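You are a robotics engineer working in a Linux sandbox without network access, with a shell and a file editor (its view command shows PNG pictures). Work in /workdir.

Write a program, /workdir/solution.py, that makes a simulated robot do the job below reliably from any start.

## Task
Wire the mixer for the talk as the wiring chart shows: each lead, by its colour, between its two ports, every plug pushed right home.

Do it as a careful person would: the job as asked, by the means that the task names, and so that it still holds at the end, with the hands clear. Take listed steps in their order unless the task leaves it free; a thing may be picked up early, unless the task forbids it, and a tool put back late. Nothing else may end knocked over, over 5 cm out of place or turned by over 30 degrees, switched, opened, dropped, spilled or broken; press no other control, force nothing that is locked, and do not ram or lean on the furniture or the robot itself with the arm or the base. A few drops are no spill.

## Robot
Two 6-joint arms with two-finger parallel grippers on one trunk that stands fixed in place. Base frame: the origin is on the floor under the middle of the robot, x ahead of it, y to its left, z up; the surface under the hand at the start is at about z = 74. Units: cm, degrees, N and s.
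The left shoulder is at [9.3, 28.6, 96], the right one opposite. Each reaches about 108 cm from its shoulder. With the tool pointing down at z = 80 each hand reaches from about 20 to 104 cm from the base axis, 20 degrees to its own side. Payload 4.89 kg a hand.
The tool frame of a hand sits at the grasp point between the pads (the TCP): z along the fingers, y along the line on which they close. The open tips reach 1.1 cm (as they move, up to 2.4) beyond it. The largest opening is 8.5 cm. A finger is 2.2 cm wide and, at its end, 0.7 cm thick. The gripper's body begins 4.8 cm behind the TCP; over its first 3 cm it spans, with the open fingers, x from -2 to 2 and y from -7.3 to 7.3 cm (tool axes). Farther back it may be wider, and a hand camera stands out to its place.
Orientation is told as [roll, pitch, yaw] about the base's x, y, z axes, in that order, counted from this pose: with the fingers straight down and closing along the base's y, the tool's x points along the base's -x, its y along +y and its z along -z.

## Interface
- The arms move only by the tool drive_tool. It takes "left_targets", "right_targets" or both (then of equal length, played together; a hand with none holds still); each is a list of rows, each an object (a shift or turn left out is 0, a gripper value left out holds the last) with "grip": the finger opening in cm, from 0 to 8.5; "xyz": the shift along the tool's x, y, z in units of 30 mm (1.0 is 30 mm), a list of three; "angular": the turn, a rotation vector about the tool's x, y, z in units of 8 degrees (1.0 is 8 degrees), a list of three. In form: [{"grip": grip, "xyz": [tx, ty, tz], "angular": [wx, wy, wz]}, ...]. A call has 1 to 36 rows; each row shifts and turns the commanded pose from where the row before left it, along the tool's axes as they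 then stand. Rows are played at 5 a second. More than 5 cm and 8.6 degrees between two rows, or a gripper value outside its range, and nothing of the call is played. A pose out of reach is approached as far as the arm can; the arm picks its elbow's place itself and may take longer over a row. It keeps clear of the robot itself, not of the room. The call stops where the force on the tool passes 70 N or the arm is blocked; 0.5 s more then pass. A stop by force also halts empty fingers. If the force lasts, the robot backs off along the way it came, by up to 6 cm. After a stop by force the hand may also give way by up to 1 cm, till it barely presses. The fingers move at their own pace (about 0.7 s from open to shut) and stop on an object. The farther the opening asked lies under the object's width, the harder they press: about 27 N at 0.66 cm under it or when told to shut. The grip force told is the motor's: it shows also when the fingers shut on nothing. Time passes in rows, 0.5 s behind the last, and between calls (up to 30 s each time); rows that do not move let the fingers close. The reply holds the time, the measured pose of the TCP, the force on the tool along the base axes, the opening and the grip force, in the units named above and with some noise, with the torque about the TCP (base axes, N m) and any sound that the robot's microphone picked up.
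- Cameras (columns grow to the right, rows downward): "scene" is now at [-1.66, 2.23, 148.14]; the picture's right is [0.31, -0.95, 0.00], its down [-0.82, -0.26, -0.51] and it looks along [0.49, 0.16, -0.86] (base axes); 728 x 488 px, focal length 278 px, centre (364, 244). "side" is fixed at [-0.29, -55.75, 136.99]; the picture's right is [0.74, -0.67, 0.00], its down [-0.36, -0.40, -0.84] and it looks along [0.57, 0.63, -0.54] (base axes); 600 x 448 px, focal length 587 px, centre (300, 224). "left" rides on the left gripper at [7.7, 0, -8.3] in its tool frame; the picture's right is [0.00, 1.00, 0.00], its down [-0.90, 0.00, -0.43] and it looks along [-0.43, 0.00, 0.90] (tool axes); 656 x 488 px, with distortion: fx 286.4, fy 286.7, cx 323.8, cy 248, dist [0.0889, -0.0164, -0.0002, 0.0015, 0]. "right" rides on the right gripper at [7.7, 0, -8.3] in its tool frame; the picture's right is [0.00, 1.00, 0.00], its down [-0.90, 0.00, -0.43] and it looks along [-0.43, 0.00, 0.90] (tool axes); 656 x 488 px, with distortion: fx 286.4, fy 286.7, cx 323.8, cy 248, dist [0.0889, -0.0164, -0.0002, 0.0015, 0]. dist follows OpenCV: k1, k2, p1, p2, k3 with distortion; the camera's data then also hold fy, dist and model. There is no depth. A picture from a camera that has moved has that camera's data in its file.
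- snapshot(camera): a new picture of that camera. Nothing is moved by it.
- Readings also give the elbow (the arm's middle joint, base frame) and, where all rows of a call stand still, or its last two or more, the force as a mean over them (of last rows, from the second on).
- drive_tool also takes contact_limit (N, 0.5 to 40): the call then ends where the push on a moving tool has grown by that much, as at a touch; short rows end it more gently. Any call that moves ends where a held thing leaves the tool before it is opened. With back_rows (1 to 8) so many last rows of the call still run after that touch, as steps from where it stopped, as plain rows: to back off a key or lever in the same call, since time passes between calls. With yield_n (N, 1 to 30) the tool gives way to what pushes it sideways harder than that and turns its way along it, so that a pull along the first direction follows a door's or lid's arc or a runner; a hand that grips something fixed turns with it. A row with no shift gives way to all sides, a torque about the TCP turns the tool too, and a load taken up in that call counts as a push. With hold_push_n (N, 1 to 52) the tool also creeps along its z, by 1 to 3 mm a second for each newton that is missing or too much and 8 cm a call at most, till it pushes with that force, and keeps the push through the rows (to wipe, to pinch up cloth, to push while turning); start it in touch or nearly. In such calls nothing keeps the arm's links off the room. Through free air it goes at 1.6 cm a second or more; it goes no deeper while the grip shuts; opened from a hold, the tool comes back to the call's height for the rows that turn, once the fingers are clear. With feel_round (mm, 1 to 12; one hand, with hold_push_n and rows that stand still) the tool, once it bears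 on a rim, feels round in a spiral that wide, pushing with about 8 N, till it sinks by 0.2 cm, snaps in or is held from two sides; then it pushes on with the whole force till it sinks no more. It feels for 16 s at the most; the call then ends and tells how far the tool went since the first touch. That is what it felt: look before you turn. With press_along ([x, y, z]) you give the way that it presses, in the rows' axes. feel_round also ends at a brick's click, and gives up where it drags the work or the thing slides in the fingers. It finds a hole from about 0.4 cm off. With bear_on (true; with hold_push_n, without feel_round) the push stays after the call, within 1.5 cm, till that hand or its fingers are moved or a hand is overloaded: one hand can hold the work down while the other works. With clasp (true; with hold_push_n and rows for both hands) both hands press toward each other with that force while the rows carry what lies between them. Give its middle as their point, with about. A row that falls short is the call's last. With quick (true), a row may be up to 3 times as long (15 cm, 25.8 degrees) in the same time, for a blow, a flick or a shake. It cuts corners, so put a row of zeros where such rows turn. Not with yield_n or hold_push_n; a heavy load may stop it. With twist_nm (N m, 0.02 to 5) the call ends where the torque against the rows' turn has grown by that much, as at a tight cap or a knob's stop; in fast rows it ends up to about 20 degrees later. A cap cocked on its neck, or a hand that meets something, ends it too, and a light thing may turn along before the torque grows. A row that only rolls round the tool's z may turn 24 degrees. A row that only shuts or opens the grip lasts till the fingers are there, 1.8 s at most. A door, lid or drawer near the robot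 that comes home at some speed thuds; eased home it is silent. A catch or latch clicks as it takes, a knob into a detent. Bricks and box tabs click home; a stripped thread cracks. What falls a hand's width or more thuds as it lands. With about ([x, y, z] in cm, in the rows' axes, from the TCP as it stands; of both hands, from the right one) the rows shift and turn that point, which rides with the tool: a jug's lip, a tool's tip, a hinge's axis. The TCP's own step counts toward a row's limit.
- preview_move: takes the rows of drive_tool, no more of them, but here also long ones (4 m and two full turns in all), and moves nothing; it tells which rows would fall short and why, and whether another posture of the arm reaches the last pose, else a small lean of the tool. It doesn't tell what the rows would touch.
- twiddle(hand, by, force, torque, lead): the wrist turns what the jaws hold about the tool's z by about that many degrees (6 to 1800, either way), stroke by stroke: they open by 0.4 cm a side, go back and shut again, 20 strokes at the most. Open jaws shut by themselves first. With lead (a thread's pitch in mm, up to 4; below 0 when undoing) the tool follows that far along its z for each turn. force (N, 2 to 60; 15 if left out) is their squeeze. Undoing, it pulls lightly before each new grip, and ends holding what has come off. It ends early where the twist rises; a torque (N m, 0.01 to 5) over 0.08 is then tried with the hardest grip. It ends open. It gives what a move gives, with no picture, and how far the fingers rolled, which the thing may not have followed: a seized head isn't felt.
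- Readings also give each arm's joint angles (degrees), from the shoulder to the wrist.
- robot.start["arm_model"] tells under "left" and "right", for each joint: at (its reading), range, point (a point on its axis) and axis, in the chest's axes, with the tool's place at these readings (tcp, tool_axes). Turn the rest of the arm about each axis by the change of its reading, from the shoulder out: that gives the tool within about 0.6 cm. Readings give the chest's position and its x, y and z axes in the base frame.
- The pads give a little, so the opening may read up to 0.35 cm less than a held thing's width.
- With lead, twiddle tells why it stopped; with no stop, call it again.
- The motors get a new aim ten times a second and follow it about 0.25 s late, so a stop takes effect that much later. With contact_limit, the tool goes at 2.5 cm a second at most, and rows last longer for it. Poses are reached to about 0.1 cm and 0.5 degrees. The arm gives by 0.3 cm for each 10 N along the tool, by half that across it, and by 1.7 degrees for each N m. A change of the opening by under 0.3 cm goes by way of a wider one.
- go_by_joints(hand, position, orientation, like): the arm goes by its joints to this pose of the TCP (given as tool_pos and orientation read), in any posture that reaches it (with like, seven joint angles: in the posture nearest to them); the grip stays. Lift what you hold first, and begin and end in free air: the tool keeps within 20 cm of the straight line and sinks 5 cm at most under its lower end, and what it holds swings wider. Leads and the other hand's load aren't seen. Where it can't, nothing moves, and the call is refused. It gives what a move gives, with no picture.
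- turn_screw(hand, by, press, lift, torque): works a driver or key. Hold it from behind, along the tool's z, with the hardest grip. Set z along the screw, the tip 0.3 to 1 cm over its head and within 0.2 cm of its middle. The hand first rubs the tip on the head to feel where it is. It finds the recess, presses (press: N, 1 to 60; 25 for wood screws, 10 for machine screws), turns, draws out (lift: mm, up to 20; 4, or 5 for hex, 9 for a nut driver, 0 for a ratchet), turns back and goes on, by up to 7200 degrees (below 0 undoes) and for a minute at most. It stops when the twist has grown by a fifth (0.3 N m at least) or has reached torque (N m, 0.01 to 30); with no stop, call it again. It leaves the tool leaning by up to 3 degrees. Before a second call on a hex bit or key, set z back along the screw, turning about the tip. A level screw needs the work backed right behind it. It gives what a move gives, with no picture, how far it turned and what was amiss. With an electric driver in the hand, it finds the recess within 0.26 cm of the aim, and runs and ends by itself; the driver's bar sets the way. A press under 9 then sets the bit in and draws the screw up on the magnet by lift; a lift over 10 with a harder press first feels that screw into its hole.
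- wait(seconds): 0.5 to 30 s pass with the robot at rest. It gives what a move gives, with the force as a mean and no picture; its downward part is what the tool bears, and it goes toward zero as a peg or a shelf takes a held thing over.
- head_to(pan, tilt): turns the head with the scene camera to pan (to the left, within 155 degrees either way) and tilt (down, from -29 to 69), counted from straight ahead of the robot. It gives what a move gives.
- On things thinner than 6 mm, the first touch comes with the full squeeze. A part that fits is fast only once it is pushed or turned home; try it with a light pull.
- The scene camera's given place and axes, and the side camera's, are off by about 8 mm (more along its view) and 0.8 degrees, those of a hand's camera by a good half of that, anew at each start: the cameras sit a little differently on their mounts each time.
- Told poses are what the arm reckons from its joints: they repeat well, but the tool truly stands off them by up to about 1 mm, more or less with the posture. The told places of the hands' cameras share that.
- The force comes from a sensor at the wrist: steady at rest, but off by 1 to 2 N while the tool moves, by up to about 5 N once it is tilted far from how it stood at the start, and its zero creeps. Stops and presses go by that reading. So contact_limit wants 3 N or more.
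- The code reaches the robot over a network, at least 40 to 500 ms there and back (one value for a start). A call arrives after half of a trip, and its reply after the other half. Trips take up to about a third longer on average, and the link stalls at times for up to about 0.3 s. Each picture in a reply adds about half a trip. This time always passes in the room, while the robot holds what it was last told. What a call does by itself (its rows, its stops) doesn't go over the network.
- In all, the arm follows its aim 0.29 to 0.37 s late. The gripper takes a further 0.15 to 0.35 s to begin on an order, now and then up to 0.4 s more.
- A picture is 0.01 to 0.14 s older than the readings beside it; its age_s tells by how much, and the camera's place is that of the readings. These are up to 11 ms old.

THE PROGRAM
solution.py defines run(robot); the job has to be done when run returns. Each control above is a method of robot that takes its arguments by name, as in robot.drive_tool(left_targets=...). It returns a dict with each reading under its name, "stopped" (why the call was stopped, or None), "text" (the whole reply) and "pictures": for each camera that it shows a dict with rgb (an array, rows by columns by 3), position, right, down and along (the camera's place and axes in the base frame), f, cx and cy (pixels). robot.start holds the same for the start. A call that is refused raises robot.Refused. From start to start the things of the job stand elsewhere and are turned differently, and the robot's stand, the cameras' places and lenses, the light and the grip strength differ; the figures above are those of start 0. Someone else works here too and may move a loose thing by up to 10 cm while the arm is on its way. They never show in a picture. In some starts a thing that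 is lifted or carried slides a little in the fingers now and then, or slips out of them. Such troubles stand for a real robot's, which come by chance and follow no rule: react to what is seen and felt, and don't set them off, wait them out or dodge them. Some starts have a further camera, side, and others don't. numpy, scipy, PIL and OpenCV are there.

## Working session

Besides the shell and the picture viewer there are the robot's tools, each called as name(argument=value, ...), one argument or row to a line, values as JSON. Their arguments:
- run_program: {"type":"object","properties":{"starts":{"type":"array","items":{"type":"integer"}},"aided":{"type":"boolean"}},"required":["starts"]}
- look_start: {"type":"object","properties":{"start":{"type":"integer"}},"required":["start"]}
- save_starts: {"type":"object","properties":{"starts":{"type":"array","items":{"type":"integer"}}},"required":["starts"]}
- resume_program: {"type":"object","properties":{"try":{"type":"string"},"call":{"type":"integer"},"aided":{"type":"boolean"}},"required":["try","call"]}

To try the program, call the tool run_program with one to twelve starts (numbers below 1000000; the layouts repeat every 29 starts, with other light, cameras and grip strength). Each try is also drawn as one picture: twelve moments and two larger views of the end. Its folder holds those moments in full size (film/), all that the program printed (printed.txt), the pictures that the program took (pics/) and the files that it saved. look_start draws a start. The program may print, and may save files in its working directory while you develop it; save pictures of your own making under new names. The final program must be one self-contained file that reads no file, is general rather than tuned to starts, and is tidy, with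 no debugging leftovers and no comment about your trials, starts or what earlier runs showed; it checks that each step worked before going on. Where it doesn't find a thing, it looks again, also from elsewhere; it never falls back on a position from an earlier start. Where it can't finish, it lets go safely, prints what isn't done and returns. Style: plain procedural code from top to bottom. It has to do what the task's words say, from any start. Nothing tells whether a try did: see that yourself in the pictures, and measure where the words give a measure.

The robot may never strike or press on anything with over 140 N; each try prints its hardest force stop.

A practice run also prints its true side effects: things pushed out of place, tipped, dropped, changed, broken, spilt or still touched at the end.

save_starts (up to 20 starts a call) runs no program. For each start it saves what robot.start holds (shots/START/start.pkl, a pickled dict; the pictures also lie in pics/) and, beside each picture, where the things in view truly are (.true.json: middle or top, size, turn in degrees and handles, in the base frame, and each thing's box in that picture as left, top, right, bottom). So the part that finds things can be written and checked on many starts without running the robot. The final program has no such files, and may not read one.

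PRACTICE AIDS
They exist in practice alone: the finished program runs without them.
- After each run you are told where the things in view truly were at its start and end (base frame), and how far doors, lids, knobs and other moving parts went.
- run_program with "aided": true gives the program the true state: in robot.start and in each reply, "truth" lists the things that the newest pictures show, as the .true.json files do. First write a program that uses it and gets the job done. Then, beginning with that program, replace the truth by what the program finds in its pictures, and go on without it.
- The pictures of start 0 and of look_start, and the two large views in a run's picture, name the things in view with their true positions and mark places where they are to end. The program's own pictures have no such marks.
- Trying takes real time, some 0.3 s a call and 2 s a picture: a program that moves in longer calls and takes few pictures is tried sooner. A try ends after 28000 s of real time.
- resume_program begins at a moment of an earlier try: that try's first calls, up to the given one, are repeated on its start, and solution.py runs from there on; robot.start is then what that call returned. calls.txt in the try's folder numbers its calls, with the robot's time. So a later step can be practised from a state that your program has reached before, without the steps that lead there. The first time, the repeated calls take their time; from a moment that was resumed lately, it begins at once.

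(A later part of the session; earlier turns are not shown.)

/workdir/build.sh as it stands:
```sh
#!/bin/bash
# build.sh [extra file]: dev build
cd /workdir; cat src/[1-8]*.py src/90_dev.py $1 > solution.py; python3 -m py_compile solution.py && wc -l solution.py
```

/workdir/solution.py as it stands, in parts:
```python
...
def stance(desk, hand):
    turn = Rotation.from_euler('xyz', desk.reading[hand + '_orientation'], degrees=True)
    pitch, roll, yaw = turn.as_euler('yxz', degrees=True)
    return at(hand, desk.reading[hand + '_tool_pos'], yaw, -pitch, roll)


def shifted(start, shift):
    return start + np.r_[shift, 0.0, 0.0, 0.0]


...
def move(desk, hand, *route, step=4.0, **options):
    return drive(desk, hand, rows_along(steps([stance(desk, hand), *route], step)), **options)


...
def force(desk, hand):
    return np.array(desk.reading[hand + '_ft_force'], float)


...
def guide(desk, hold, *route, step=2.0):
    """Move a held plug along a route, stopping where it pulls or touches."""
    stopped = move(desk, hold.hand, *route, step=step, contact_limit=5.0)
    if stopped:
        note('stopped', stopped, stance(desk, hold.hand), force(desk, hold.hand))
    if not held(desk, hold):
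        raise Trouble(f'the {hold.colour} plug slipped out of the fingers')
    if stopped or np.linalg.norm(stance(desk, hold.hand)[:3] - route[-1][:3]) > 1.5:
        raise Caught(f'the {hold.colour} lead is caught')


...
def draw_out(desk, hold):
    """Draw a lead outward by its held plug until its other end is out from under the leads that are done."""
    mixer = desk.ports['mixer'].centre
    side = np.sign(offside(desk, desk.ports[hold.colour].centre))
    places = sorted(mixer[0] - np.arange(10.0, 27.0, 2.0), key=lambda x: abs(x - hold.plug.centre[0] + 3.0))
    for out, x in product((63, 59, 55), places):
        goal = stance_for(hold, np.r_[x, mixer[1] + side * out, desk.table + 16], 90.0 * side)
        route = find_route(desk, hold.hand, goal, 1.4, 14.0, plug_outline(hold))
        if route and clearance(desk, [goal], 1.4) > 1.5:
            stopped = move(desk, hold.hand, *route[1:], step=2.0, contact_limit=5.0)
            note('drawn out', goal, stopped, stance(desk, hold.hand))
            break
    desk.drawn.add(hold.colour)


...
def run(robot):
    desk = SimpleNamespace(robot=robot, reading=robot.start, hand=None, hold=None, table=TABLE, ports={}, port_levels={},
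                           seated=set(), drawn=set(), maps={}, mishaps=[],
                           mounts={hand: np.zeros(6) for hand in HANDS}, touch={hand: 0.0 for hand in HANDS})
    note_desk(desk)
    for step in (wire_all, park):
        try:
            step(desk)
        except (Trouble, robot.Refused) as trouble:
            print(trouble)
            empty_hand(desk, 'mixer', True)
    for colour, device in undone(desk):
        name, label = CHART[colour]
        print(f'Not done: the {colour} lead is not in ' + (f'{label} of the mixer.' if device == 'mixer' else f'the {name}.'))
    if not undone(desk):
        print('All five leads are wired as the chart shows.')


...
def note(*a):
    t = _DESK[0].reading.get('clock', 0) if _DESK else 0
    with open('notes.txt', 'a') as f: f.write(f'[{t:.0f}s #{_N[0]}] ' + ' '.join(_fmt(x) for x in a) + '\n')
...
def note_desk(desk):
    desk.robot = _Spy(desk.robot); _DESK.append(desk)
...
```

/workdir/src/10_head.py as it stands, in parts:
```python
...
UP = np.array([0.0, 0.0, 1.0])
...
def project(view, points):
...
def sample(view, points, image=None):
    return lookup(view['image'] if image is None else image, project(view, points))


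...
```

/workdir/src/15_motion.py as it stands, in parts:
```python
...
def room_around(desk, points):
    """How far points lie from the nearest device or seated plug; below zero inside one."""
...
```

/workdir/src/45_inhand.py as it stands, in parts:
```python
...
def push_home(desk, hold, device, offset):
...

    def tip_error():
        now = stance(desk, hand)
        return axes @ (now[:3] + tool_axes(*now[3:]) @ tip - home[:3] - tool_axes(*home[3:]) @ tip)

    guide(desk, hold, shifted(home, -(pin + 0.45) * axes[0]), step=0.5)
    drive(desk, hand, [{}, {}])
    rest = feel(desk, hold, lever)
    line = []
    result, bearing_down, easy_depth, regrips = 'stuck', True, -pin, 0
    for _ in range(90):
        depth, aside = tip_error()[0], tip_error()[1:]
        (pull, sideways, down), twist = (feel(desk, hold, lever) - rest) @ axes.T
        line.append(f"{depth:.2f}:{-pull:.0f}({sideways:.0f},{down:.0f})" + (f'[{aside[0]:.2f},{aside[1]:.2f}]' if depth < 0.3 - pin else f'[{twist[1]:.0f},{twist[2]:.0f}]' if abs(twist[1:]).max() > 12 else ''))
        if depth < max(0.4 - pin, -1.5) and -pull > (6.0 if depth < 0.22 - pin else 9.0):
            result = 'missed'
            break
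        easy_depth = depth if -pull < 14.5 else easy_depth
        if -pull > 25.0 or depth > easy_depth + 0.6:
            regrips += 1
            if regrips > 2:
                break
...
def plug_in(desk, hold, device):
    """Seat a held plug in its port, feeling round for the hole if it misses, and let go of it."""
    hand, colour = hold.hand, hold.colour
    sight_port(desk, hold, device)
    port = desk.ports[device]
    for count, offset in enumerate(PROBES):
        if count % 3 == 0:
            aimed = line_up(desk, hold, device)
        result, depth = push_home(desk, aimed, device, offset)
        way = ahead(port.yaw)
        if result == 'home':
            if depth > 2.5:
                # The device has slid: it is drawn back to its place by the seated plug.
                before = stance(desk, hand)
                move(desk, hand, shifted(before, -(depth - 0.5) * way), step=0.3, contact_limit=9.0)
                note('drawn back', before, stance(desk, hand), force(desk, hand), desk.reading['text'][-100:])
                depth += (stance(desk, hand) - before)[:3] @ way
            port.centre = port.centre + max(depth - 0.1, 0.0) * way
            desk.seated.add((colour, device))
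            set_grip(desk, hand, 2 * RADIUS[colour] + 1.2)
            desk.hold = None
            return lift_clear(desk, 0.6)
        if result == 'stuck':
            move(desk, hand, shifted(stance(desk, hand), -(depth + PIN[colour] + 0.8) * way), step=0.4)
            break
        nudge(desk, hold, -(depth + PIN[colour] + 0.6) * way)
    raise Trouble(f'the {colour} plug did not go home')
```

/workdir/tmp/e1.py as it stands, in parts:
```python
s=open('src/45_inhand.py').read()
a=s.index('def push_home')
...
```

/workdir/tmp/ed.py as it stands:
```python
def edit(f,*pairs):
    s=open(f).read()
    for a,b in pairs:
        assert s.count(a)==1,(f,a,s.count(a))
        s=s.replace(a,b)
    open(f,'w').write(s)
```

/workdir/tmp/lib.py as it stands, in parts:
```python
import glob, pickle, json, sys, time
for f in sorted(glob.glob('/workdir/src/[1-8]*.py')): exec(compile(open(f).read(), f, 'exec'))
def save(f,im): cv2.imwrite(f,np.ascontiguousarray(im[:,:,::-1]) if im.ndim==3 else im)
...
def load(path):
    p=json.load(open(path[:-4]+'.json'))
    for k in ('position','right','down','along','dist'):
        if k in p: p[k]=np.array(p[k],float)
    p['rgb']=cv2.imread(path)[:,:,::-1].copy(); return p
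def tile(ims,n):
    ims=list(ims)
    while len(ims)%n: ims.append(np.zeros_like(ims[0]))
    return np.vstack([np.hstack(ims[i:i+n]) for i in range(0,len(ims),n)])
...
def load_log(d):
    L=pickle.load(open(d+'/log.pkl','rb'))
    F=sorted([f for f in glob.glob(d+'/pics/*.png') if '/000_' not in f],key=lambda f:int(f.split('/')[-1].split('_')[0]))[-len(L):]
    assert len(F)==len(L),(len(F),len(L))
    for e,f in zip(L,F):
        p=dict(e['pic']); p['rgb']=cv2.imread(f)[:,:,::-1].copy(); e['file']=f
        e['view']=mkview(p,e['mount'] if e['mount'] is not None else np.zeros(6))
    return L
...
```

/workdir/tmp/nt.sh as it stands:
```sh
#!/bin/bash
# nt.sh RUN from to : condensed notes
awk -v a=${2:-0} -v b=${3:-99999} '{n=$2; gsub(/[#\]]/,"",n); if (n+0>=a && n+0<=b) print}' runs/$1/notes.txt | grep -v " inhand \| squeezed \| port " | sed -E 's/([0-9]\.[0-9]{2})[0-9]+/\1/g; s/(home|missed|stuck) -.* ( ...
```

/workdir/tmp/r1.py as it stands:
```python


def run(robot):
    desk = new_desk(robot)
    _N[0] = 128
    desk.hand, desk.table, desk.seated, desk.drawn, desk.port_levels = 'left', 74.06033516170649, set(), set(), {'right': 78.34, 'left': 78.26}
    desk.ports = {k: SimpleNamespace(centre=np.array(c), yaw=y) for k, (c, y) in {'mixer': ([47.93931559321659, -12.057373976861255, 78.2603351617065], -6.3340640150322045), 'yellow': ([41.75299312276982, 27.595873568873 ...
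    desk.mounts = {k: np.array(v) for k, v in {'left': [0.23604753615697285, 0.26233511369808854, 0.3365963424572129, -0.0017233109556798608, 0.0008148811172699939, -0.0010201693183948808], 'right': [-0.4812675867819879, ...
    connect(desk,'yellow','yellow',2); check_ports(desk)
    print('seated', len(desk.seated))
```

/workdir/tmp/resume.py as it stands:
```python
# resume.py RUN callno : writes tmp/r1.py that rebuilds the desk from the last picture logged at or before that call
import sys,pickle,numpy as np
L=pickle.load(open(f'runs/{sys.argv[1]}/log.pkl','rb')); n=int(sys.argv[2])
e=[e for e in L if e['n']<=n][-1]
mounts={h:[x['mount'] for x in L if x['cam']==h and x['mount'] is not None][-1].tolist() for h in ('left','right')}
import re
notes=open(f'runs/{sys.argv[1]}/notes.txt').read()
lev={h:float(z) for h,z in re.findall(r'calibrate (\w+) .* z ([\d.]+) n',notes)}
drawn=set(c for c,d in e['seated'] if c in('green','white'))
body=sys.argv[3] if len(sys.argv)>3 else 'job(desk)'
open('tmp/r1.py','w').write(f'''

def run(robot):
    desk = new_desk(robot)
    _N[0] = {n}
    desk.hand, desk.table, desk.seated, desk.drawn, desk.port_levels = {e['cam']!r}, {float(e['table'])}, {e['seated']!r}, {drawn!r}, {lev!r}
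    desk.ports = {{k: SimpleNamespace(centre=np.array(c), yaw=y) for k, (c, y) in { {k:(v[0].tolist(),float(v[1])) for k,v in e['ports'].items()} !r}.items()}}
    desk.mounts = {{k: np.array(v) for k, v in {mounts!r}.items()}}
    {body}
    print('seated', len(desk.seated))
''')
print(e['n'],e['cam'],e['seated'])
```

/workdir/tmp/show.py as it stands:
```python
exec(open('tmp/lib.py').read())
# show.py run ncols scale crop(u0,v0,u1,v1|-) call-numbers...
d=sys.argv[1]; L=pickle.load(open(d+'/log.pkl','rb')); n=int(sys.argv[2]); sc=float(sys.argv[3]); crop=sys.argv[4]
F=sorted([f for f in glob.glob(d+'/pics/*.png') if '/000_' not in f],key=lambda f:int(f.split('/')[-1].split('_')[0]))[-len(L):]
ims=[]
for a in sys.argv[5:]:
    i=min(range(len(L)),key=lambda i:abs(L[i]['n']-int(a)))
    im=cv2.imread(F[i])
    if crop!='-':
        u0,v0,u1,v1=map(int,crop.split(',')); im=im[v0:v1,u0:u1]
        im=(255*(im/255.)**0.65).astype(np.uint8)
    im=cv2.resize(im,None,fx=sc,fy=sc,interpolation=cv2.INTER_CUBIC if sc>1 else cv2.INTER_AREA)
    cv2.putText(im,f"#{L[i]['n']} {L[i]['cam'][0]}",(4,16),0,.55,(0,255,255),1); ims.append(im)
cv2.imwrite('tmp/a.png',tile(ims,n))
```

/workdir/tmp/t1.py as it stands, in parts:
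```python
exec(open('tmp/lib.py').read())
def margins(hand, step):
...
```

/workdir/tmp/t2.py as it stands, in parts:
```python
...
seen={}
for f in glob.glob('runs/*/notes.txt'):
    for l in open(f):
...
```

resume_program(
  try="019_start99",
  call=128,
)

```text
start 99: the program ran to its end; ended at 379 s after 67 calls; force stops 0; side effects: none; picture: runs/025_start99/film.png
truly, at the start (base frame, cm): yellow lead middle [42.4, -13.5, 74.3]; yellow plug middle [43.3, 12.8, 74.6], turned 177.0 degrees; yellow plug middle [46.3, -39.1, 74.6], turned -69.0 degrees; red lead middle [29.2, -3.0, 74.3]; red plug middle [30.9, 22.9, 74.7], turned -151.0 degrees; red plug middle [26.4, -29.6, 74.7], turned -128.0 degrees; blue lead middle [45.0, -22.9, 74.3]; blue plug middle [44.1, 4.5, 74.7], turned 139.0 degrees; blue plug middle [45.8, -50.3, 74.7], turned -6.0 degrees; green lead middle [30.0, -4.9, 74.3]; green plug middle [26.0, 22.1, 74.7], turned -148.0 degrees; green plug middle [33.9, -31.9, 74.7], turned -149.0 degrees; white lead middle [38.0, -24.3, 74.3]; white plug middle [39.1, 2.0, 74.6], turned 173.0 degrees; white plug middle [40.2, -50.7, 74.6], turned -70.0 degrees; video camera middle [54.6, -48.4, 80.3], turned -95.0 degrees
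truly, at the end (base frame, cm): yellow lead middle [34.8, 9.6, 75.1]; yellow plug middle [40.9, 27.6, 78.2], turned 15.0 degrees; yellow plug middle [45.8, -12.7, 74.6], turned -72.0 degrees; red lead middle [29.3, -2.9, 74.3]; red plug middle [31.0, 22.9, 74.7], turned 21.0 degrees; red plug middle [26.4, -29.6, 74.7], turned -150.0 degrees; blue lead middle [44.6, -22.9, 74.3]; blue plug middle [44.2, 4.5, 74.7], turned 8.0 degrees; blue plug middle [45.8, -50.3, 74.7], turned 7.0 degrees; green lead middle [30.0, -4.9, 74.3]; green plug middle [26.0, 22.1, 74.7], turned -170.0 degrees; green plug middle [33.9, -31.9, 74.7], turned -150.0 degrees; white lead middle [38.0, -24.3, 74.3]; white plug middle [39.1, 2.0, 74.6], turned 74.0 degrees; white plug middle [40.2, -50.7, 74.6], turned -162.0 degrees; battery pack middle [47.7, 28.5, 78.4], turned -82.0 degrees
seated 1
```

```bash
cd /workdir && tail -4 runs/025_start99/notes.txt | cut -c1-1800
```

```text
[362s #186] yellow yellow (0.0, 0.0) home -1.46:-0(0,0)[-0.03,-0.04] -1.31:-0(0,0)[0.04,-0.05] -1.14:0(0,0)[-0.04,0.05] -0.96:-0(0,0)[0.05,-0.03] -0.84:2(3,-1)[0.05,-0.04] -0.70:4(0,0) -0.57:6(1,1) -0.53:7(1,4) -0.53:7(1,3) -0.50:9(1,7) -0.41:11(2,7) -0.21:9(1,7) [-13.   0.   7.] [-7. -0. -3.] [-10.   1.   5.] [-5.  0. -3.] [-5. -0. -2.] [-10.   1.   6.] [-4. -0. -3.] [-3.  1. -3.] [-4.  0. -2.] [-5.  1. -0.] [-6.  1. -0.] [-6.  1. -0.] [-6. -0.  2.] [-5.  0. -2.] [-2. -0. -4.] [-4.  0. -2.] 3.98 SNAP 4 turned [-0.26, -0.1, -0.29]
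[369s #190] drawn back [43.53, 27.95, 80.33, 7.67, 15.5, -0.1] [40.18, 27.49, 80.32, 7.77, 15.7, -0.1] [5.6, 1.0, -0.8] chest axes: [[1.0, 0.0, -0.0001], [0.0, 1.0, 0.0], [0.0001, 0.0, 1.0]]
head pan, tilt: [-13.0, 60.3]
[378s #195] check yellow yellow True 1
```

```bash
cd /workdir && python3 - <<'E'
exec(open('tmp/ed.py').read())
edit('src/45_inhand.py',("""                move(desk, hand, shifted(before, -(depth - 0.5) * way), step=0.3, contact_limit=9.0)
                note('drawn back', before, stance(desk, hand), force(desk, hand), desk.reading['text'][-100:])
""","""                move(desk, hand, shifted(before, -depth * way), step=0.3, contact_limit=9.0)
                move(desk, hand, shifted(stance(desk, hand), 0.8 * way), step=0.15, contact_limit=20.0)
                note('drawn back', before, stance(desk, hand), force(desk, hand))
"""))
E
cat > tidy.py <<'E'
import glob,re
out=[]
for f in sorted(glob.glob('/workdir/src/[1-8]*.py')):
    for l in open(f):
        s=l.strip()
        if s.startswith(('note(','note_desk(','line.append(','line = []')): continue
        out.append(l)
src=''.join(out)
src=src.replace("""    stopped = move(desk, hold.hand, *route, step=step, contact_limit=5.0)
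    if stopped:
""","""    stopped = move(desk, hold.hand, *route, step=step, contact_limit=5.0)
""").replace("stopped = move(desk, hold.hand, *route[1:], step=2.0, contact_limit=5.0)","move(desk, hold.hand, *route[1:], step=2.0, contact_limit=5.0)")
open('/workdir/solution.py','w').write(src)
compile(src,'solution.py','exec')
print(len(src.splitlines()),'lines', 'note' in src)
E
python3 tidy.py; python3 -m pyflakes solution.py 2>&1 | head; cp solution.py tmp/tidy_1.py; ./build.sh
```

```text
1347 lines False
python3.13: No module named pyflakes
1406 solution.py
```

```bash
cd /workdir && bash tmp/nt.sh 020_start216 46 900 | grep -i "yellow" | head -50; python3 - <<'E'
import json,glob
for f in sorted(glob.glob('shots/13/pics/*.true.json')):
    for t in json.load(open(f)):
        if 'yellow' in t['name'] or 'lead' not in t['name'] and 'plug' not in t['name']: print(f[-20:],{k:v for k,v in t.items() if k not in('box',)})
    break
E
ls shots/13/pics
```

```text
[96s #46] calibrate left [0.31, 0.09, -0.31] [-0.39, 0.25, -0.12] z 78.26 n {'mixer': 40, 'yellow': 4, 'red': 5, 'blue': 5, 'green': 4, 'white': 1} res 0.13 0.39
[96s #46] {'mixer': ([60.26, -1.77], -3.4), 'yellow': ([50.79, 36.87], 12.0), 'red': ([61.0, 27.95], 0.0), 'blue': ([58.16, 16.98], 2.0), 'green': ([58.24, -22.56], -0.5), 'white': ([57.94, -36.41], 3.0)}
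[125s #60] search yellow [([66.7, 40.1], 78, 1.08), ([56.6, -11.6], -102, 1.06)]
[125s #60] search yellow [([66.7, 40.1], 78, 1.08), ([56.6, -11.6], -102, 1.06)]
[132s #62] inspect yellow [66.77, 40.03, 74.66] 79.5 1.05 clean False 0.15
[132s #62] shift yellow [66.77, 40.03, 74.66] 79.5 to [71.74, 42.16, 74.66] 104.5
[154s #69] pick yellow left [67.05, 40.59, 76.63, -100.5, 0.0, -5.0] above -0.07 gap -0.01 width 1.12 F [0.4, -0.5, 0.1] 17.5 hold [-0.62, -0.0, 2.02]
[157s #71] TROUBLE yellow yellow the yellow lead is caught
[199s #91] search yellow [([66.6, 40.0], 86, 1.11), ([56.8, -11.5], -102, 1.08)]
[206s #95] TROUBLE yellow yellow the yellow plug and its cable lie out of reach of the fingers
[423s #217] search yellow [([66.6, 40.0], 86, 1.12), ([58.0, -11.7], -99, 1.08)]
[427s #219] inspect yellow [66.69, 39.96, 74.66] 85.5 1.12 clean False 1.03
[427s #219] TROUBLE yellow yellow the yellow plug does not lie where it can be taken
[462s #236] search yellow [([66.6, 40.0], 86, 1.11), ([58.0, -11.7], -100, 1.08)]
[470s #240] TROUBLE yellow yellow the yellow plug and its cable lie out of reach of the fingers
[496s #254] search yellow [([66.5, 40.0], 86, 1.11), ([57.9, -11.6], -102, 1.08)]
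[500s #256] inspect yellow [66.66, 39.95, 74.66] 85.5 1.14 clean False 1.07
[500s #256] TROUBLE yellow yellow the yellow plug does not lie where it can be taken
[535s #273] search yellow [([66.5, 39.9], 86, 1.09), ([58.0, -11.7], -99, 1.09)]
[542s #277] TROUBLE yellow yellow the yellow plug and its cable lie out of reach of the fingers
[569s #291] search yellow [([66.6, 40.0], 84, 1.09), ([58.0, -11.7], -100, 1.08)]
[578s #294] inspect yellow [58.36, -11.87, 74.66] -100.5 1.14 clean False 0.17
[578s #294] TROUBLE yellow mixer the yellow plug does not lie where it can be taken
[613s #310] search yellow [([58.3, -11.6], -99, 1.13), ([66.6, 40.0], 86, 1.12)]
[619s #314] TROUBLE yellow mixer the yellow plug and its cable lie out of reach of the fingers
[833s #433] search yellow [([58.2, -11.7], -100, 1.09), ([66.5, 40.0], 86, 1.08)]
[842s #436] inspect yellow [58.4, -11.84, 74.66] -100.5 1.12 clean False 0.11
[842s #436] TROUBLE yellow mixer the yellow plug does not lie where it can be taken
[876s #452] search yellow [([66.5, 40.0], 86, 1.09), ([58.3, -11.6], -100, 1.06)]
[882s #456] TROUBLE yellow mixer the yellow plug and its cable lie out of reach of the fingers
[909s #470] search yellow [([66.6, 40.0], 86, 1.07), ([58.0, -11.6], -100, 1.07)]
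[917s #473] inspect yellow [58.31, -11.85, 74.66] -100.5 1.13 clean True 0.10
[917s #473] TROUBLE yellow mixer the yellow plug does not lie where it can be taken
[949s #489] search yellow [([66.5, 40.0], 86, 1.09), ([58.3, -11.5], -102, 1.07)]
[956s #493] TROUBLE yellow mixer the yellow plug and its cable lie out of reach of the fingers
[1352s #693] search yellow [([66.6, 40.0], 86, 1.11), ([58.3, -11.7], -106, 0.74)]
[1352s #693] search yellow [([66.6, 40.0], 86, 1.11), ([58.3, -11.7], -106, 0.74)]
[1364s #696] inspect yellow [66.65, 39.93, 74.66] 85.5 1.14 clean False 1.16
[1364s #696] TROUBLE yellow yellow the yellow plug does not lie where it can be taken
[1406s #716] search yellow [([66.6, 39.9], 86, 1.09), ([59.9, 4.1], -98, 0.78), ([58.2, -11.8], -104, 0.73)]
[1416s #721] TROUBLE yellow yellow the yellow plug and its cable lie out of reach of the fingers
[1451s #738] search yellow [([66.5, 40.0], 86, 1.08), ([60.0, 4.0], -96, 0.8), ([58.2, -11.8], -105, 0.72)]
[1460s #741] inspect yellow [66.69, 39.98, 74.66] 85.5 1.17 clean False 1.36
[1460s #741] TROUBLE yellow yellow the yellow plug does not lie where it can be taken
[1505s #761] search yellow [([66.6, 40.0], 86, 1.08), ([60.0, 4.1], -94, 0.78), ([58.2, -11.8], -105, 0.74)]
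[1515s #766] TROUBLE yellow yellow the yellow plug and its cable lie out of reach of the fingers
[1555s #785] search yellow [([66.6, 40.0], 86, 1.07), ([58.1, -11.8], -104, 0.75), ([59.9, 4.1], -98, 0.75)]
[1564s #788] inspect yellow [66.66, 39.99, 74.66] 85.5 1.15 clean False 1.19
[1564s #788] TROUBLE yellow yellow the yellow plug does not lie where it can be taken
[1612s #810] search yellow [([66.6, 39.9], 86, 1.08), ([60.0, 4.1], -94, 0.75), ([58.2, -11.8], -106, 0.73)]
000_left.json
000_left.png
000_left.true.json
000_right.json
000_right.png
000_right.true.json
000_scene.json
000_scene.png
000_scene.true.json
000_side.json
000_side.png
000_side.true.jsonTraceback (most recent call last):
  File "<stdin>", line 4, in <module>
TypeError: string indices must be integers, not 'str'
```

look_start(
  start=13,
)

```text
clock: 0.0
left_tool_pos: [55.36, 22.46, 108.79]
left_orientation: [0.0, 0.0, 0.0]
left_ft_force: [0.0, 0.0, 0.0]
left_wrist_torque: [0.0, 0.0, 0.0]
left_gripper_width: 8.53
left_grasp_force: 0.1
left_joint angles: [7.0, 3.4, 0.0, 94.5, 98.0, 90.0, 7.0]
left_elbow: [8.41, 41.0, 138.4]
right_tool_pos: [64.29, -24.3, 108.01]
right_orientation: [0.0, 0.0, 0.0]
right_ft_force: [0.0, 0.0, 0.0]
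right_wrist_torque: [0.0, 0.0, 0.0]
right_gripper_width: 8.53
right_grasp_force: 0.1
right_joint angles: [4.2, 14.3, 0.0, 83.0, 97.3, 90.0, 4.2]
right_elbow: [16.38, -40.51, 137.2]
chest position: [0.0, 0.0, 95.98]
chest axes: [[1.0, 0.0, 0.0], [0.0, 1.0, 0.0], [0.0, 0.0, 1.0]]
head pan, tilt: [-4.4, 56.2]
pictures: runs/026_start13/pics/000_scene.png, runs/026_start13/pics/000_right.png, runs/026_start13/pics/000_left.png, runs/026_start13/pics/000_side.png
```

View /workdir/runs/026_start13/pics/000_left.png

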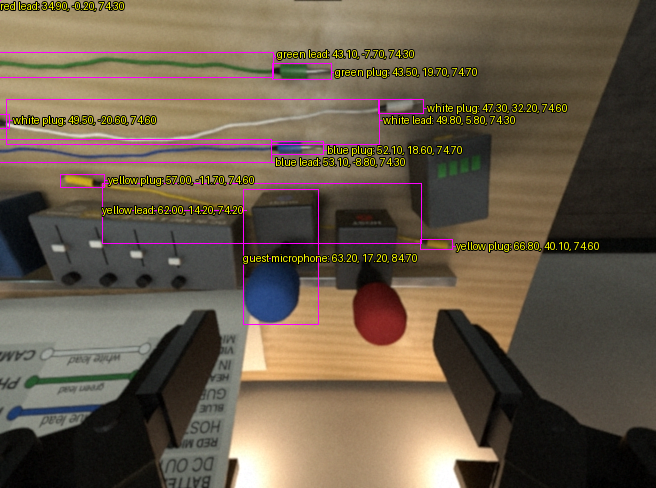

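```bash
cd /workdir && python3 - <<'E'
import json,glob
for c in ('scene','left','side'):
    d=json.load(open(f'shots/13/pics/000_{c}.true.json'))
    ts=[v for v in d.values() if isinstance(v,list)][0]
    for t in ts:
        if 'yellow' in t['name'] or ('lead' not in t['name'] and 'plug' not in t['name'] and c=='scene'): print(c,{k:v for k,v in t.items() if k not in('box',)})
E
grep -n "^#7[01] " runs/020_start216/replies.txt | cut -c1-400; grep "#71\]" runs/020_start216/notes.txt; python3 tmp/show.py runs/020_start216 2 1 - 55 58 62 95
```

```text
scene {'name': 'yellow lead', 'centre': [62.0, 14.2, 74.2], 'corners': [[57.4, -9.3, 74.6], [57.4, -9.3, 74.6], [66.4, 37.8, 74.6], [66.4, 37.8, 74.6]], 'top_z': 74.6}
scene {'name': 'yellow plug', 'centre': [66.8, 40.1, 74.6], 'size': [1.1, 1.1, 5.2], 'yaw': 8.0, 'tilt': 90, 'foot_top_z': [74.0, 75.1]}
scene {'name': 'yellow plug', 'centre': [57.0, -11.7, 74.6], 'size': [1.1, 1.1, 5.2], 'yaw': 164.0, 'tilt': 90, 'foot_top_z': [74.0, 75.1]}
scene {'name': 'guest microphone', 'centre': [63.2, 17.2, 84.7], 'size': [8.0, 10.0, 21.2], 'yaw': -88.0, 'tilt': 1, 'foot_top_z': [74.0, 95.3]}
left {'name': 'yellow lead', 'centre': [62.0, 14.2, 74.2], 'corners': [[57.4, -9.3, 74.6], [57.4, -9.3, 74.6], [66.4, 37.8, 74.6], [66.4, 37.8, 74.6]], 'top_z': 74.6}
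left {'name': 'yellow plug', 'centre': [66.8, 40.1, 74.6], 'size': [1.1, 1.1, 5.2], 'yaw': 8.0, 'tilt': 90, 'foot_top_z': [74.0, 75.1]}
left {'name': 'yellow plug', 'centre': [57.0, -11.7, 74.6], 'size': [1.1, 1.1, 5.2], 'yaw': 164.0, 'tilt': 90, 'foot_top_z': [74.0, 75.1]}
side {'name': 'yellow lead', 'centre': [62.0, 14.2, 74.2], 'corners': [[57.4, -9.3, 74.6], [57.4, -9.3, 74.6], [66.4, 37.8, 74.6], [66.4, 37.8, 74.6]], 'top_z': 74.6}
side {'name': 'yellow plug', 'centre': [66.8, 40.1, 74.6], 'size': [1.1, 1.1, 5.2], 'yaw': 8.0, 'tilt': 90, 'foot_top_z': [74.0, 75.1]}
side {'name': 'yellow plug', 'centre': [57.0, -11.7, 74.6], 'size': [1.1, 1.1, 5.2], 'yaw': 164.0, 'tilt': 90, 'foot_top_z': [74.0, 75.1]}
43:#70 drive_tool {'left_targets': 2, 'contact_limit': 5.0} clock: 155.1 | left_tool_pos: [67.08, 40.57, 77.0] | left_orientation: [-4.9, 0.1, -100.4] | left_ft_force: [-0.3, -0.5, -0.8] | left_wrist_torque: [-0.01, -0.03, -0.03] | left_gripper_width: 1.12 | left_grasp_force: 17.4 | left_joint angles: [-10.6, 35.8, 0.0, 100.9, 132.2, 91.9, -110.9] | left_elbow: [30.59, 45.9, 130.52] | right_tool_p
44:#71 drive_tool {'left_targets': 7, 'contact_limit': 5.0} clock: 156.9 | left_tool_pos: [66.96, 40.34, 78.5] | left_orientation: [-5.0, 0.1, -100.5] | left_ft_force: [-0.9, -3.2, -1.6] | left_wrist_torque: [-0.05, -0.05, 0.0] | left_gripper_width: 1.12 | left_grasp_force: 17.8 | left_joint angles: [-10.4, 34.2, 0.0, 100.7, 130.3, 91.8, -110.8] | left_elbow: [29.6, 45.61, 131.12] | right_tool_pos
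[157s #71] stopped stopped in row 2 (left hand): the force on the tool changed by as much as was asked; the commanded pose now lies on the row's line, as far along as the tool got [66.96, 40.34, 78.5, -100.49, -0.1, -5.0] [-0.9, -3.2, -1.6]
[157s #71] TROUBLE yellow yellow the yellow lead is caught
```

View /workdir/tmp/a.png

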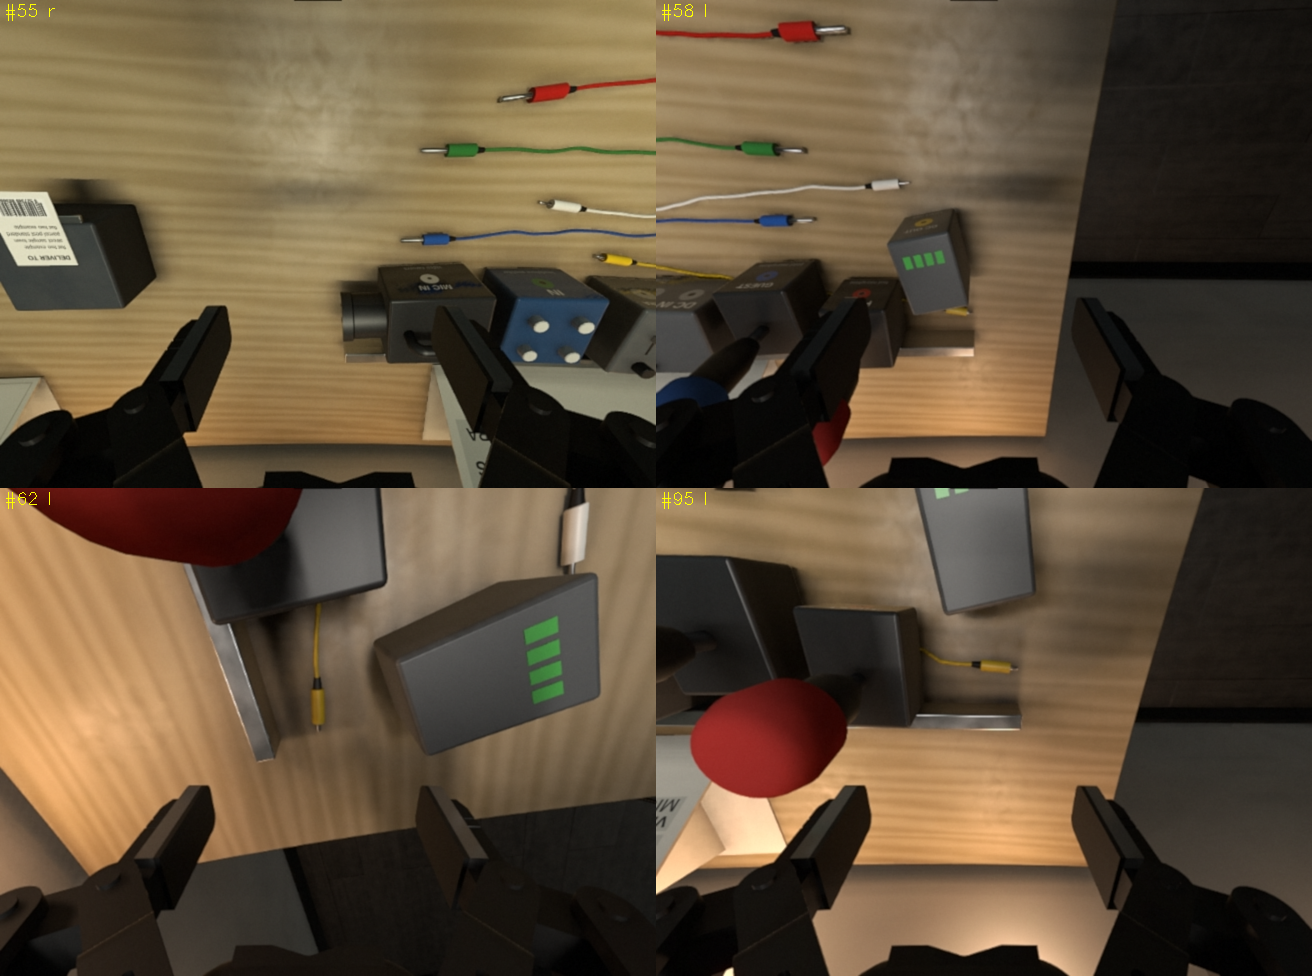

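```bash
cd /workdir && python3 tmp/resume.py 020_start216 70 "
    set_grip(desk,'left',0.0)
    def go(goal, step=0.7):
        for s in steps([stance(desk,'left'), goal], step)[1:]:
            move(desk,'left',s)
            print(stance(desk,'left')[:3].round(1), force(desk,'left'), desk.reading['left_gripper_width'])
            if np.linalg.norm(force(desk,'left'))>18: return
    go(shifted(stance(desk,'left'),[0,-1,9]))
    look(desk,'left')
    go(shifted(stance(desk,'left'),[-14,0,0]),1.0)
    look(desk,'left')
    go(shifted(stance(desk,'left'),[-12,-4,0]),1.0)
    look(desk,'left')
" && ./build.sh tmp/r1.py
```

```text
62 left set()
1429 solution.py
```

resume_program(
  try="020_start216",
  call=70,
)

```text
start 216: the program ran to its end; ended at 191 s after 38 calls; force stops 0; side effects: td battery is still touched; picture: runs/027_start216/film.png
truly, at the start (base frame, cm): yellow lead middle [62.0, 14.2, 74.2]; yellow plug middle [66.8, 40.1, 74.6], turned 8.0 degrees; yellow plug middle [57.0, -11.7, 74.6], turned 164.0 degrees; red lead middle [34.9, -0.2, 74.3]; red plug middle [32.5, 27.1, 74.7], turned -142.0 degrees; red plug middle [37.3, -27.5, 74.7], turned -68.0 degrees; blue lead middle [53.1, -8.8, 74.3]; blue plug middle [52.1, 18.6, 74.7], turned -153.0 degrees; blue plug middle [53.9, -36.1, 74.7], turned -8.0 degrees; green lead middle [43.1, -7.7, 74.3]; green plug middle [43.5, 19.7, 74.7], turned -170.0 degrees; green plug middle [42.6, -35.1, 74.7], turned -173.0 degrees; white lead middle [49.8, 5.8, 74.3]; white plug middle [47.3, 32.2, 74.6], turned -178.0 degrees; white plug middle [49.5, -20.6, 74.6], turned 4.0 degrees; host microphone middle [66.1, 28.0, 84.7], turned -90.0 degrees
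truly, at the end (base frame, cm): yellow lead middle [59.9, 14.4, 74.3]; yellow plug middle [56.2, 39.6, 74.6], turned -73.0 degrees; yellow plug middle [54.6, -11.0, 74.6], turned 166.0 degrees; red lead middle [34.9, -0.2, 74.3]; red plug middle [32.5, 27.1, 74.7], turned -142.0 degrees; red plug middle [37.3, -27.5, 74.7], turned -68.0 degrees; blue lead middle [53.1, -8.8, 74.3]; blue plug middle [52.1, 18.6, 74.7], turned -157.0 degrees; blue plug middle [53.9, -36.1, 74.7], turned -5.0 degrees; green lead middle [43.1, -7.7, 74.3]; green plug middle [43.5, 19.7, 74.7], turned -170.0 degrees; green plug middle [42.6, -35.1, 74.7], turned -173.0 degrees; white lead middle [49.0, 5.5, 74.3]; white plug middle [38.9, 28.9, 74.6], turned -131.0 degrees; white plug middle [49.5, -20.6, 74.6], turned 62.0 degrees; battery pack middle [39.1, 34.4, 78.4], turned -86.0 degrees
[67.  40.5 77.7] [-1.3 -1.7 -1.2] 1.12
[67.1 40.3 78.3] [-0.9 -3.  -2.3] 1.12
[67.  40.2 79. ] [-2.1 -6.3 -4.7] 1.12
[67.  40.1 79.6] [-1.5 -7.7 -6.3] 1.12
[67.1 40.1 80.4] [-3.4 -9.3 -7.8] 1.12
[67.  40.  81.2] [-2.5 -9.1 -8. ] 1.12
[67.2 40.  81.9] [-3.2 -9.9 -7.5] 1.12
[67.1 39.9 82.6] [-3.  -8.9 -6.4] 1.12
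[67.  39.8 83.2] [ -3.5 -11.   -8.7] 1.12
[67.  39.7 83.9] [ -2.7 -12.6 -10.1] 1.12
[67.1 39.6 84.6] [ -3.6 -14.5 -10.9] 1.12
[66.2 39.7 84.7] [ -2.2 -12.8  -8.9] 1.12
[65.1 39.6 84.7] [ -1.2 -10.   -6.1] 1.12
[64.1 39.7 84.5] [  0.8 -11.   -8.3] 1.12
[63.1 39.6 84.7] [ 0.4 -9.  -6.9] 1.12
[62.2 39.6 84.6] [ 3.9 -9.6 -4.1] 1.12
[61.2 39.7 84.7] [ 8.2 -8.4 -6.7] 1.12
[60.  39.5 84.5] [ 7.  -9.3 -6.2] 1.17
[59.1 39.7 84.6] [  8.9 -10.9  -8. ] 1.12
[58.2 39.6 84.6] [  9.2 -10.6  -9. ] 1.17
[57.1 39.5 84.5] [ 10.2 -11.7 -10.5] 1.17
[56.8 39.8 84.8] [0.3 0.3 0.1] 0.0
[55.5 38.9 84.7] [7.6 1.2 2.2] 0.0
[54.3 38.6 84.5] [8.  1.6 2.2] 0.0
[53.4 38.2 84.6] [9.4 2.5 3.8] 0.0
[52.5 37.9 84.6] [8.3 3.2 2.9] 0.0
[51.6 37.6 84.5] [8.5 3.8 4.3] 0.0
[50.7 37.3 84.6] [11.5  1.8  5.9] 0.0
[49.7 37.  84.5] [9.9 2.4 4.4] 0.0
[48.8 36.7 84.5] [9.3 1.7 2.8] 0.0
[47.9 36.4 84.5] [9.7 0.6 5.3] 0.0
[46.9 36.1 84.6] [8.1 0.7 1.6] 0.0
[46.  35.8 84.5] [9.9 1.7 3.4] 0.0
[45.1 35.4 84.5] [10.  -0.2  4.9] 0.0
seated 0
```

```bash
cd /workdir && python3 tmp/show.py runs/027_start216 3 0.8 - 85 97 108; ls runs/027_start216/film | tr '\n' ' '
```

```text
00_0s.png 01_14s.png 02_44s.png 03_65s.png 04_78s.png 05_90s.png 06_101s.png 07_115s.png 08_132s.png 09_159s.png 10_177s.png 11_191s.png 
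```

View /workdir/runs/027_start216/film.png

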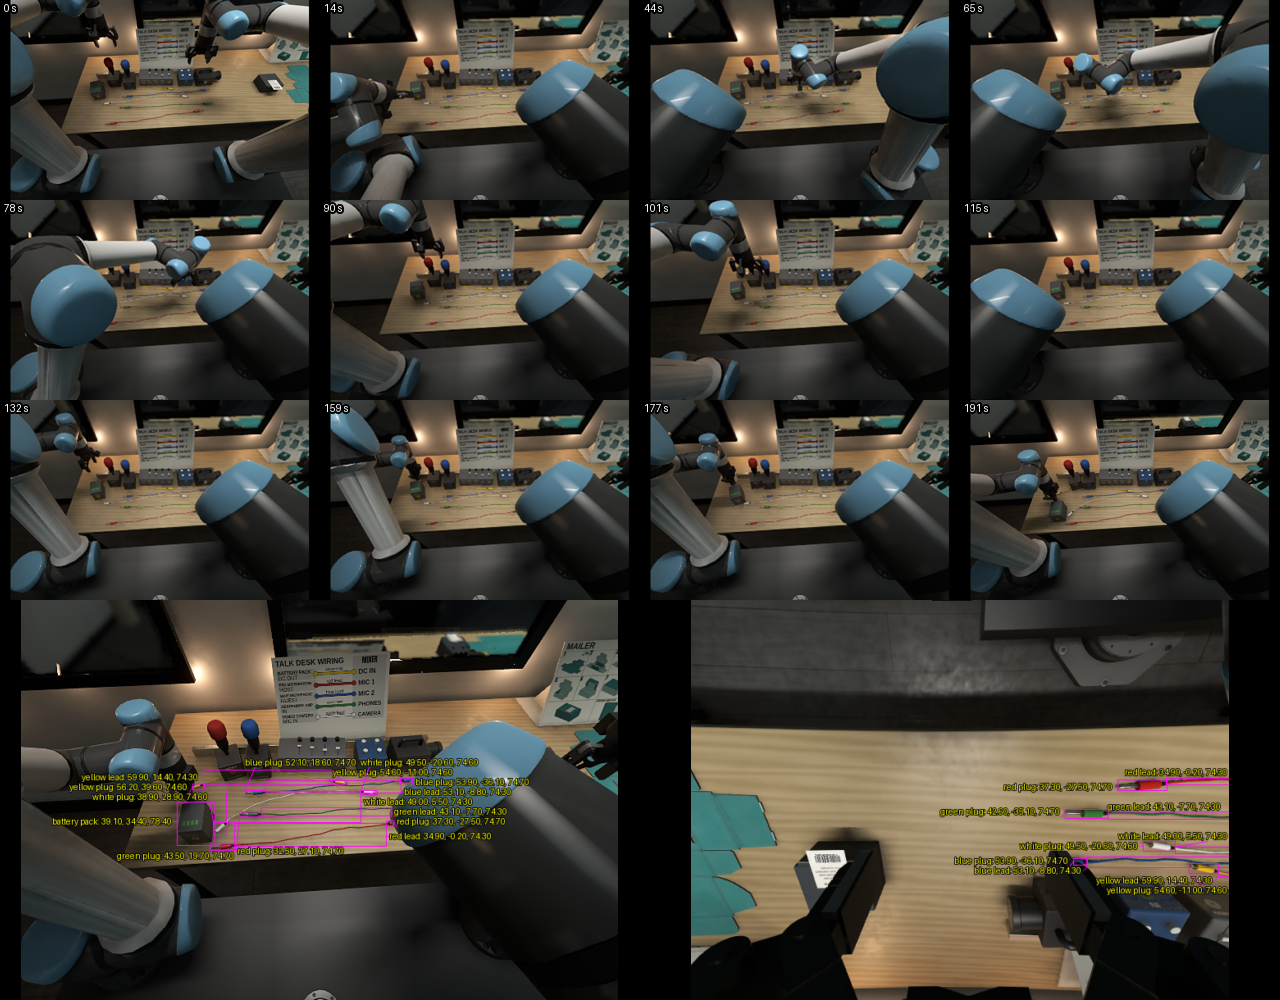

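```bash
cd /workdir && cat > tmp/t4.py <<'E'
exec(open('tmp/lib.py').read())
seen={}
for f in sorted(glob.glob('runs/*/notes.txt')):
    for l in open(f):
        if "{'mixer': ([" in l:
            seen[int(f.split('start')[1].split('/')[0])%29]=eval(l[l.index('{'):])
for k in sorted(seen):
    P={}
    for f in glob.glob(f'shots/{k}/pics/*.true.json'):
        d=json.load(open(f)); ts=[v for v in d.values() if isinstance(v,list)][0]
        for t in ts:
            if t['name'].endswith('plug'): P.setdefault(t['name'].split()[0],set()).add(tuple(t['centre']))
    out=[]
    for c,p in P.items():
        p=np.array(list(p))
        if len(p)!=2: out.append((c,'n',len(p))); continue
        line=np.linspace(p[0],p[1],100); line[:,2]=78
        for n,(cc,y) in seen[k].items():
            d=SimpleNamespace(ports={n:SimpleNamespace(centre=np.r_[cc,78.2],yaw=y)},seated=set())
            r=room_around(d,line).min()
            if r<0.8: out.append((c,n,round(float(r),1)))
    print(k,out)
L=load_log('runs/020_start216')
ims=[]
for e in L:
    v=e['view']
    if e['n']>46: break
    p=np.r_[66.1,28.0,74]
    u=project(v,p+np.array([[0,0,7],[0,0,23]]))
    if (u>10).all() and (u[:,0]<640).all() and (u[:,1]<290).all():
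        d=p-v['eye']; d[2]=0; d/=np.linalg.norm(d); s=np.array([d[1],-d[0],0])
        a,z=np.meshgrid(np.arange(-6,6,.04),np.arange(24,0,-.04))
        im=sample(v,p+a[...,None]*s+z[...,None]*UP).astype(np.uint8)
        im=(255*(im/255.)**0.55).astype(np.uint8).copy()
        for h in range(2,24,2): cv2.putText(im,str(h),(0,int((24-h)*25)+4),0,.4,(255,255,0),1); im[int((24-h)*25),20:40]=255
        print(e['n'],v['eye'].round())
        ims.append(im)
save('tmp/a.png',tile(ims[:4],4))
E
python3 tmp/t4.py
```

```text
0 []
1 []
2 []
3 []
4 []
5 []
6 []
7 []
8 []
9 []
10 []
11 [('blue', 'blue', 0.6)]
12 []
13 [('yellow', 'mixer', -0.1), ('yellow', 'red', -3.5), ('yellow', 'blue', -3.8)]
14 []
15 []
16 []
17 []
18 []
19 []
20 []
21 []
22 []
23 []
24 []
25 []
26 []
27 []
28 []Traceback (most recent call last):
  File "/workdir/tmp/t4.py", line 38, in <module>
    save('tmp/a.png',tile(ims[:4],4))
                     ~~~~^^^^^^^^^^^
  File "<string>", line 14, in tile
    return _nx.concatenate(arrs, 0, dtype=dtype, casting=casting)
           ~~~~~~~~~~~~~~~^^^^^^^^^^^^^^^^^^^^^^^^^^^^^^^^^^^^^^^
ValueError: need at least one array to concatenate
```

```bash
cd /workdir && cat > tmp/t4.py <<'E'
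exec(open('tmp/lib.py').read())
L=load_log('runs/020_start216')
ims=[]
for e in L:
    v=e['view']
    if e['n']>146: break
    for p in (np.r_[66.1,28.0,74],np.r_[63.2,17.2,74]):
      u=project(v,p+np.array([[0,0,7],[0,0,22]]))
      if (u>10).all() and (u[:,0]<640).all() and (u[:,1]<400).all():
        d=p-v['eye']; d[2]=0; d/=np.linalg.norm(d); s=np.array([d[1],-d[0],0])
        a,z=np.meshgrid(np.arange(-6,6,.04),np.arange(24,0,-.04))
        im=sample(v,p+a[...,None]*s+z[...,None]*UP).astype(np.uint8)
        im=(255*(im/255.)**0.55).astype(np.uint8).copy()
        for h in range(2,24,2): cv2.putText(im,str(h),(0,int((24-h)*25)+4),0,.4,(255,255,0),1); im[int((24-h)*25),20:40]=255
        el=np.degrees(np.arctan2(v['eye'][2]-90,np.linalg.norm((p-v['eye'])[:2])))
        ims.append((abs(el),e['n'],im))
ims.sort(key=lambda t:t[0]); print([t[:2] for t in ims[:4]])
save('tmp/a.png',tile([t[2] for t in ims[:4]],4))
E
python3 tmp/t4.py
```

```text
[(np.float64(8.521463424065638), 46), (np.float64(10.190113601481709), 27), (np.float64(11.001179350910757), 46), (np.float64(13.801684671472719), 11)]
```

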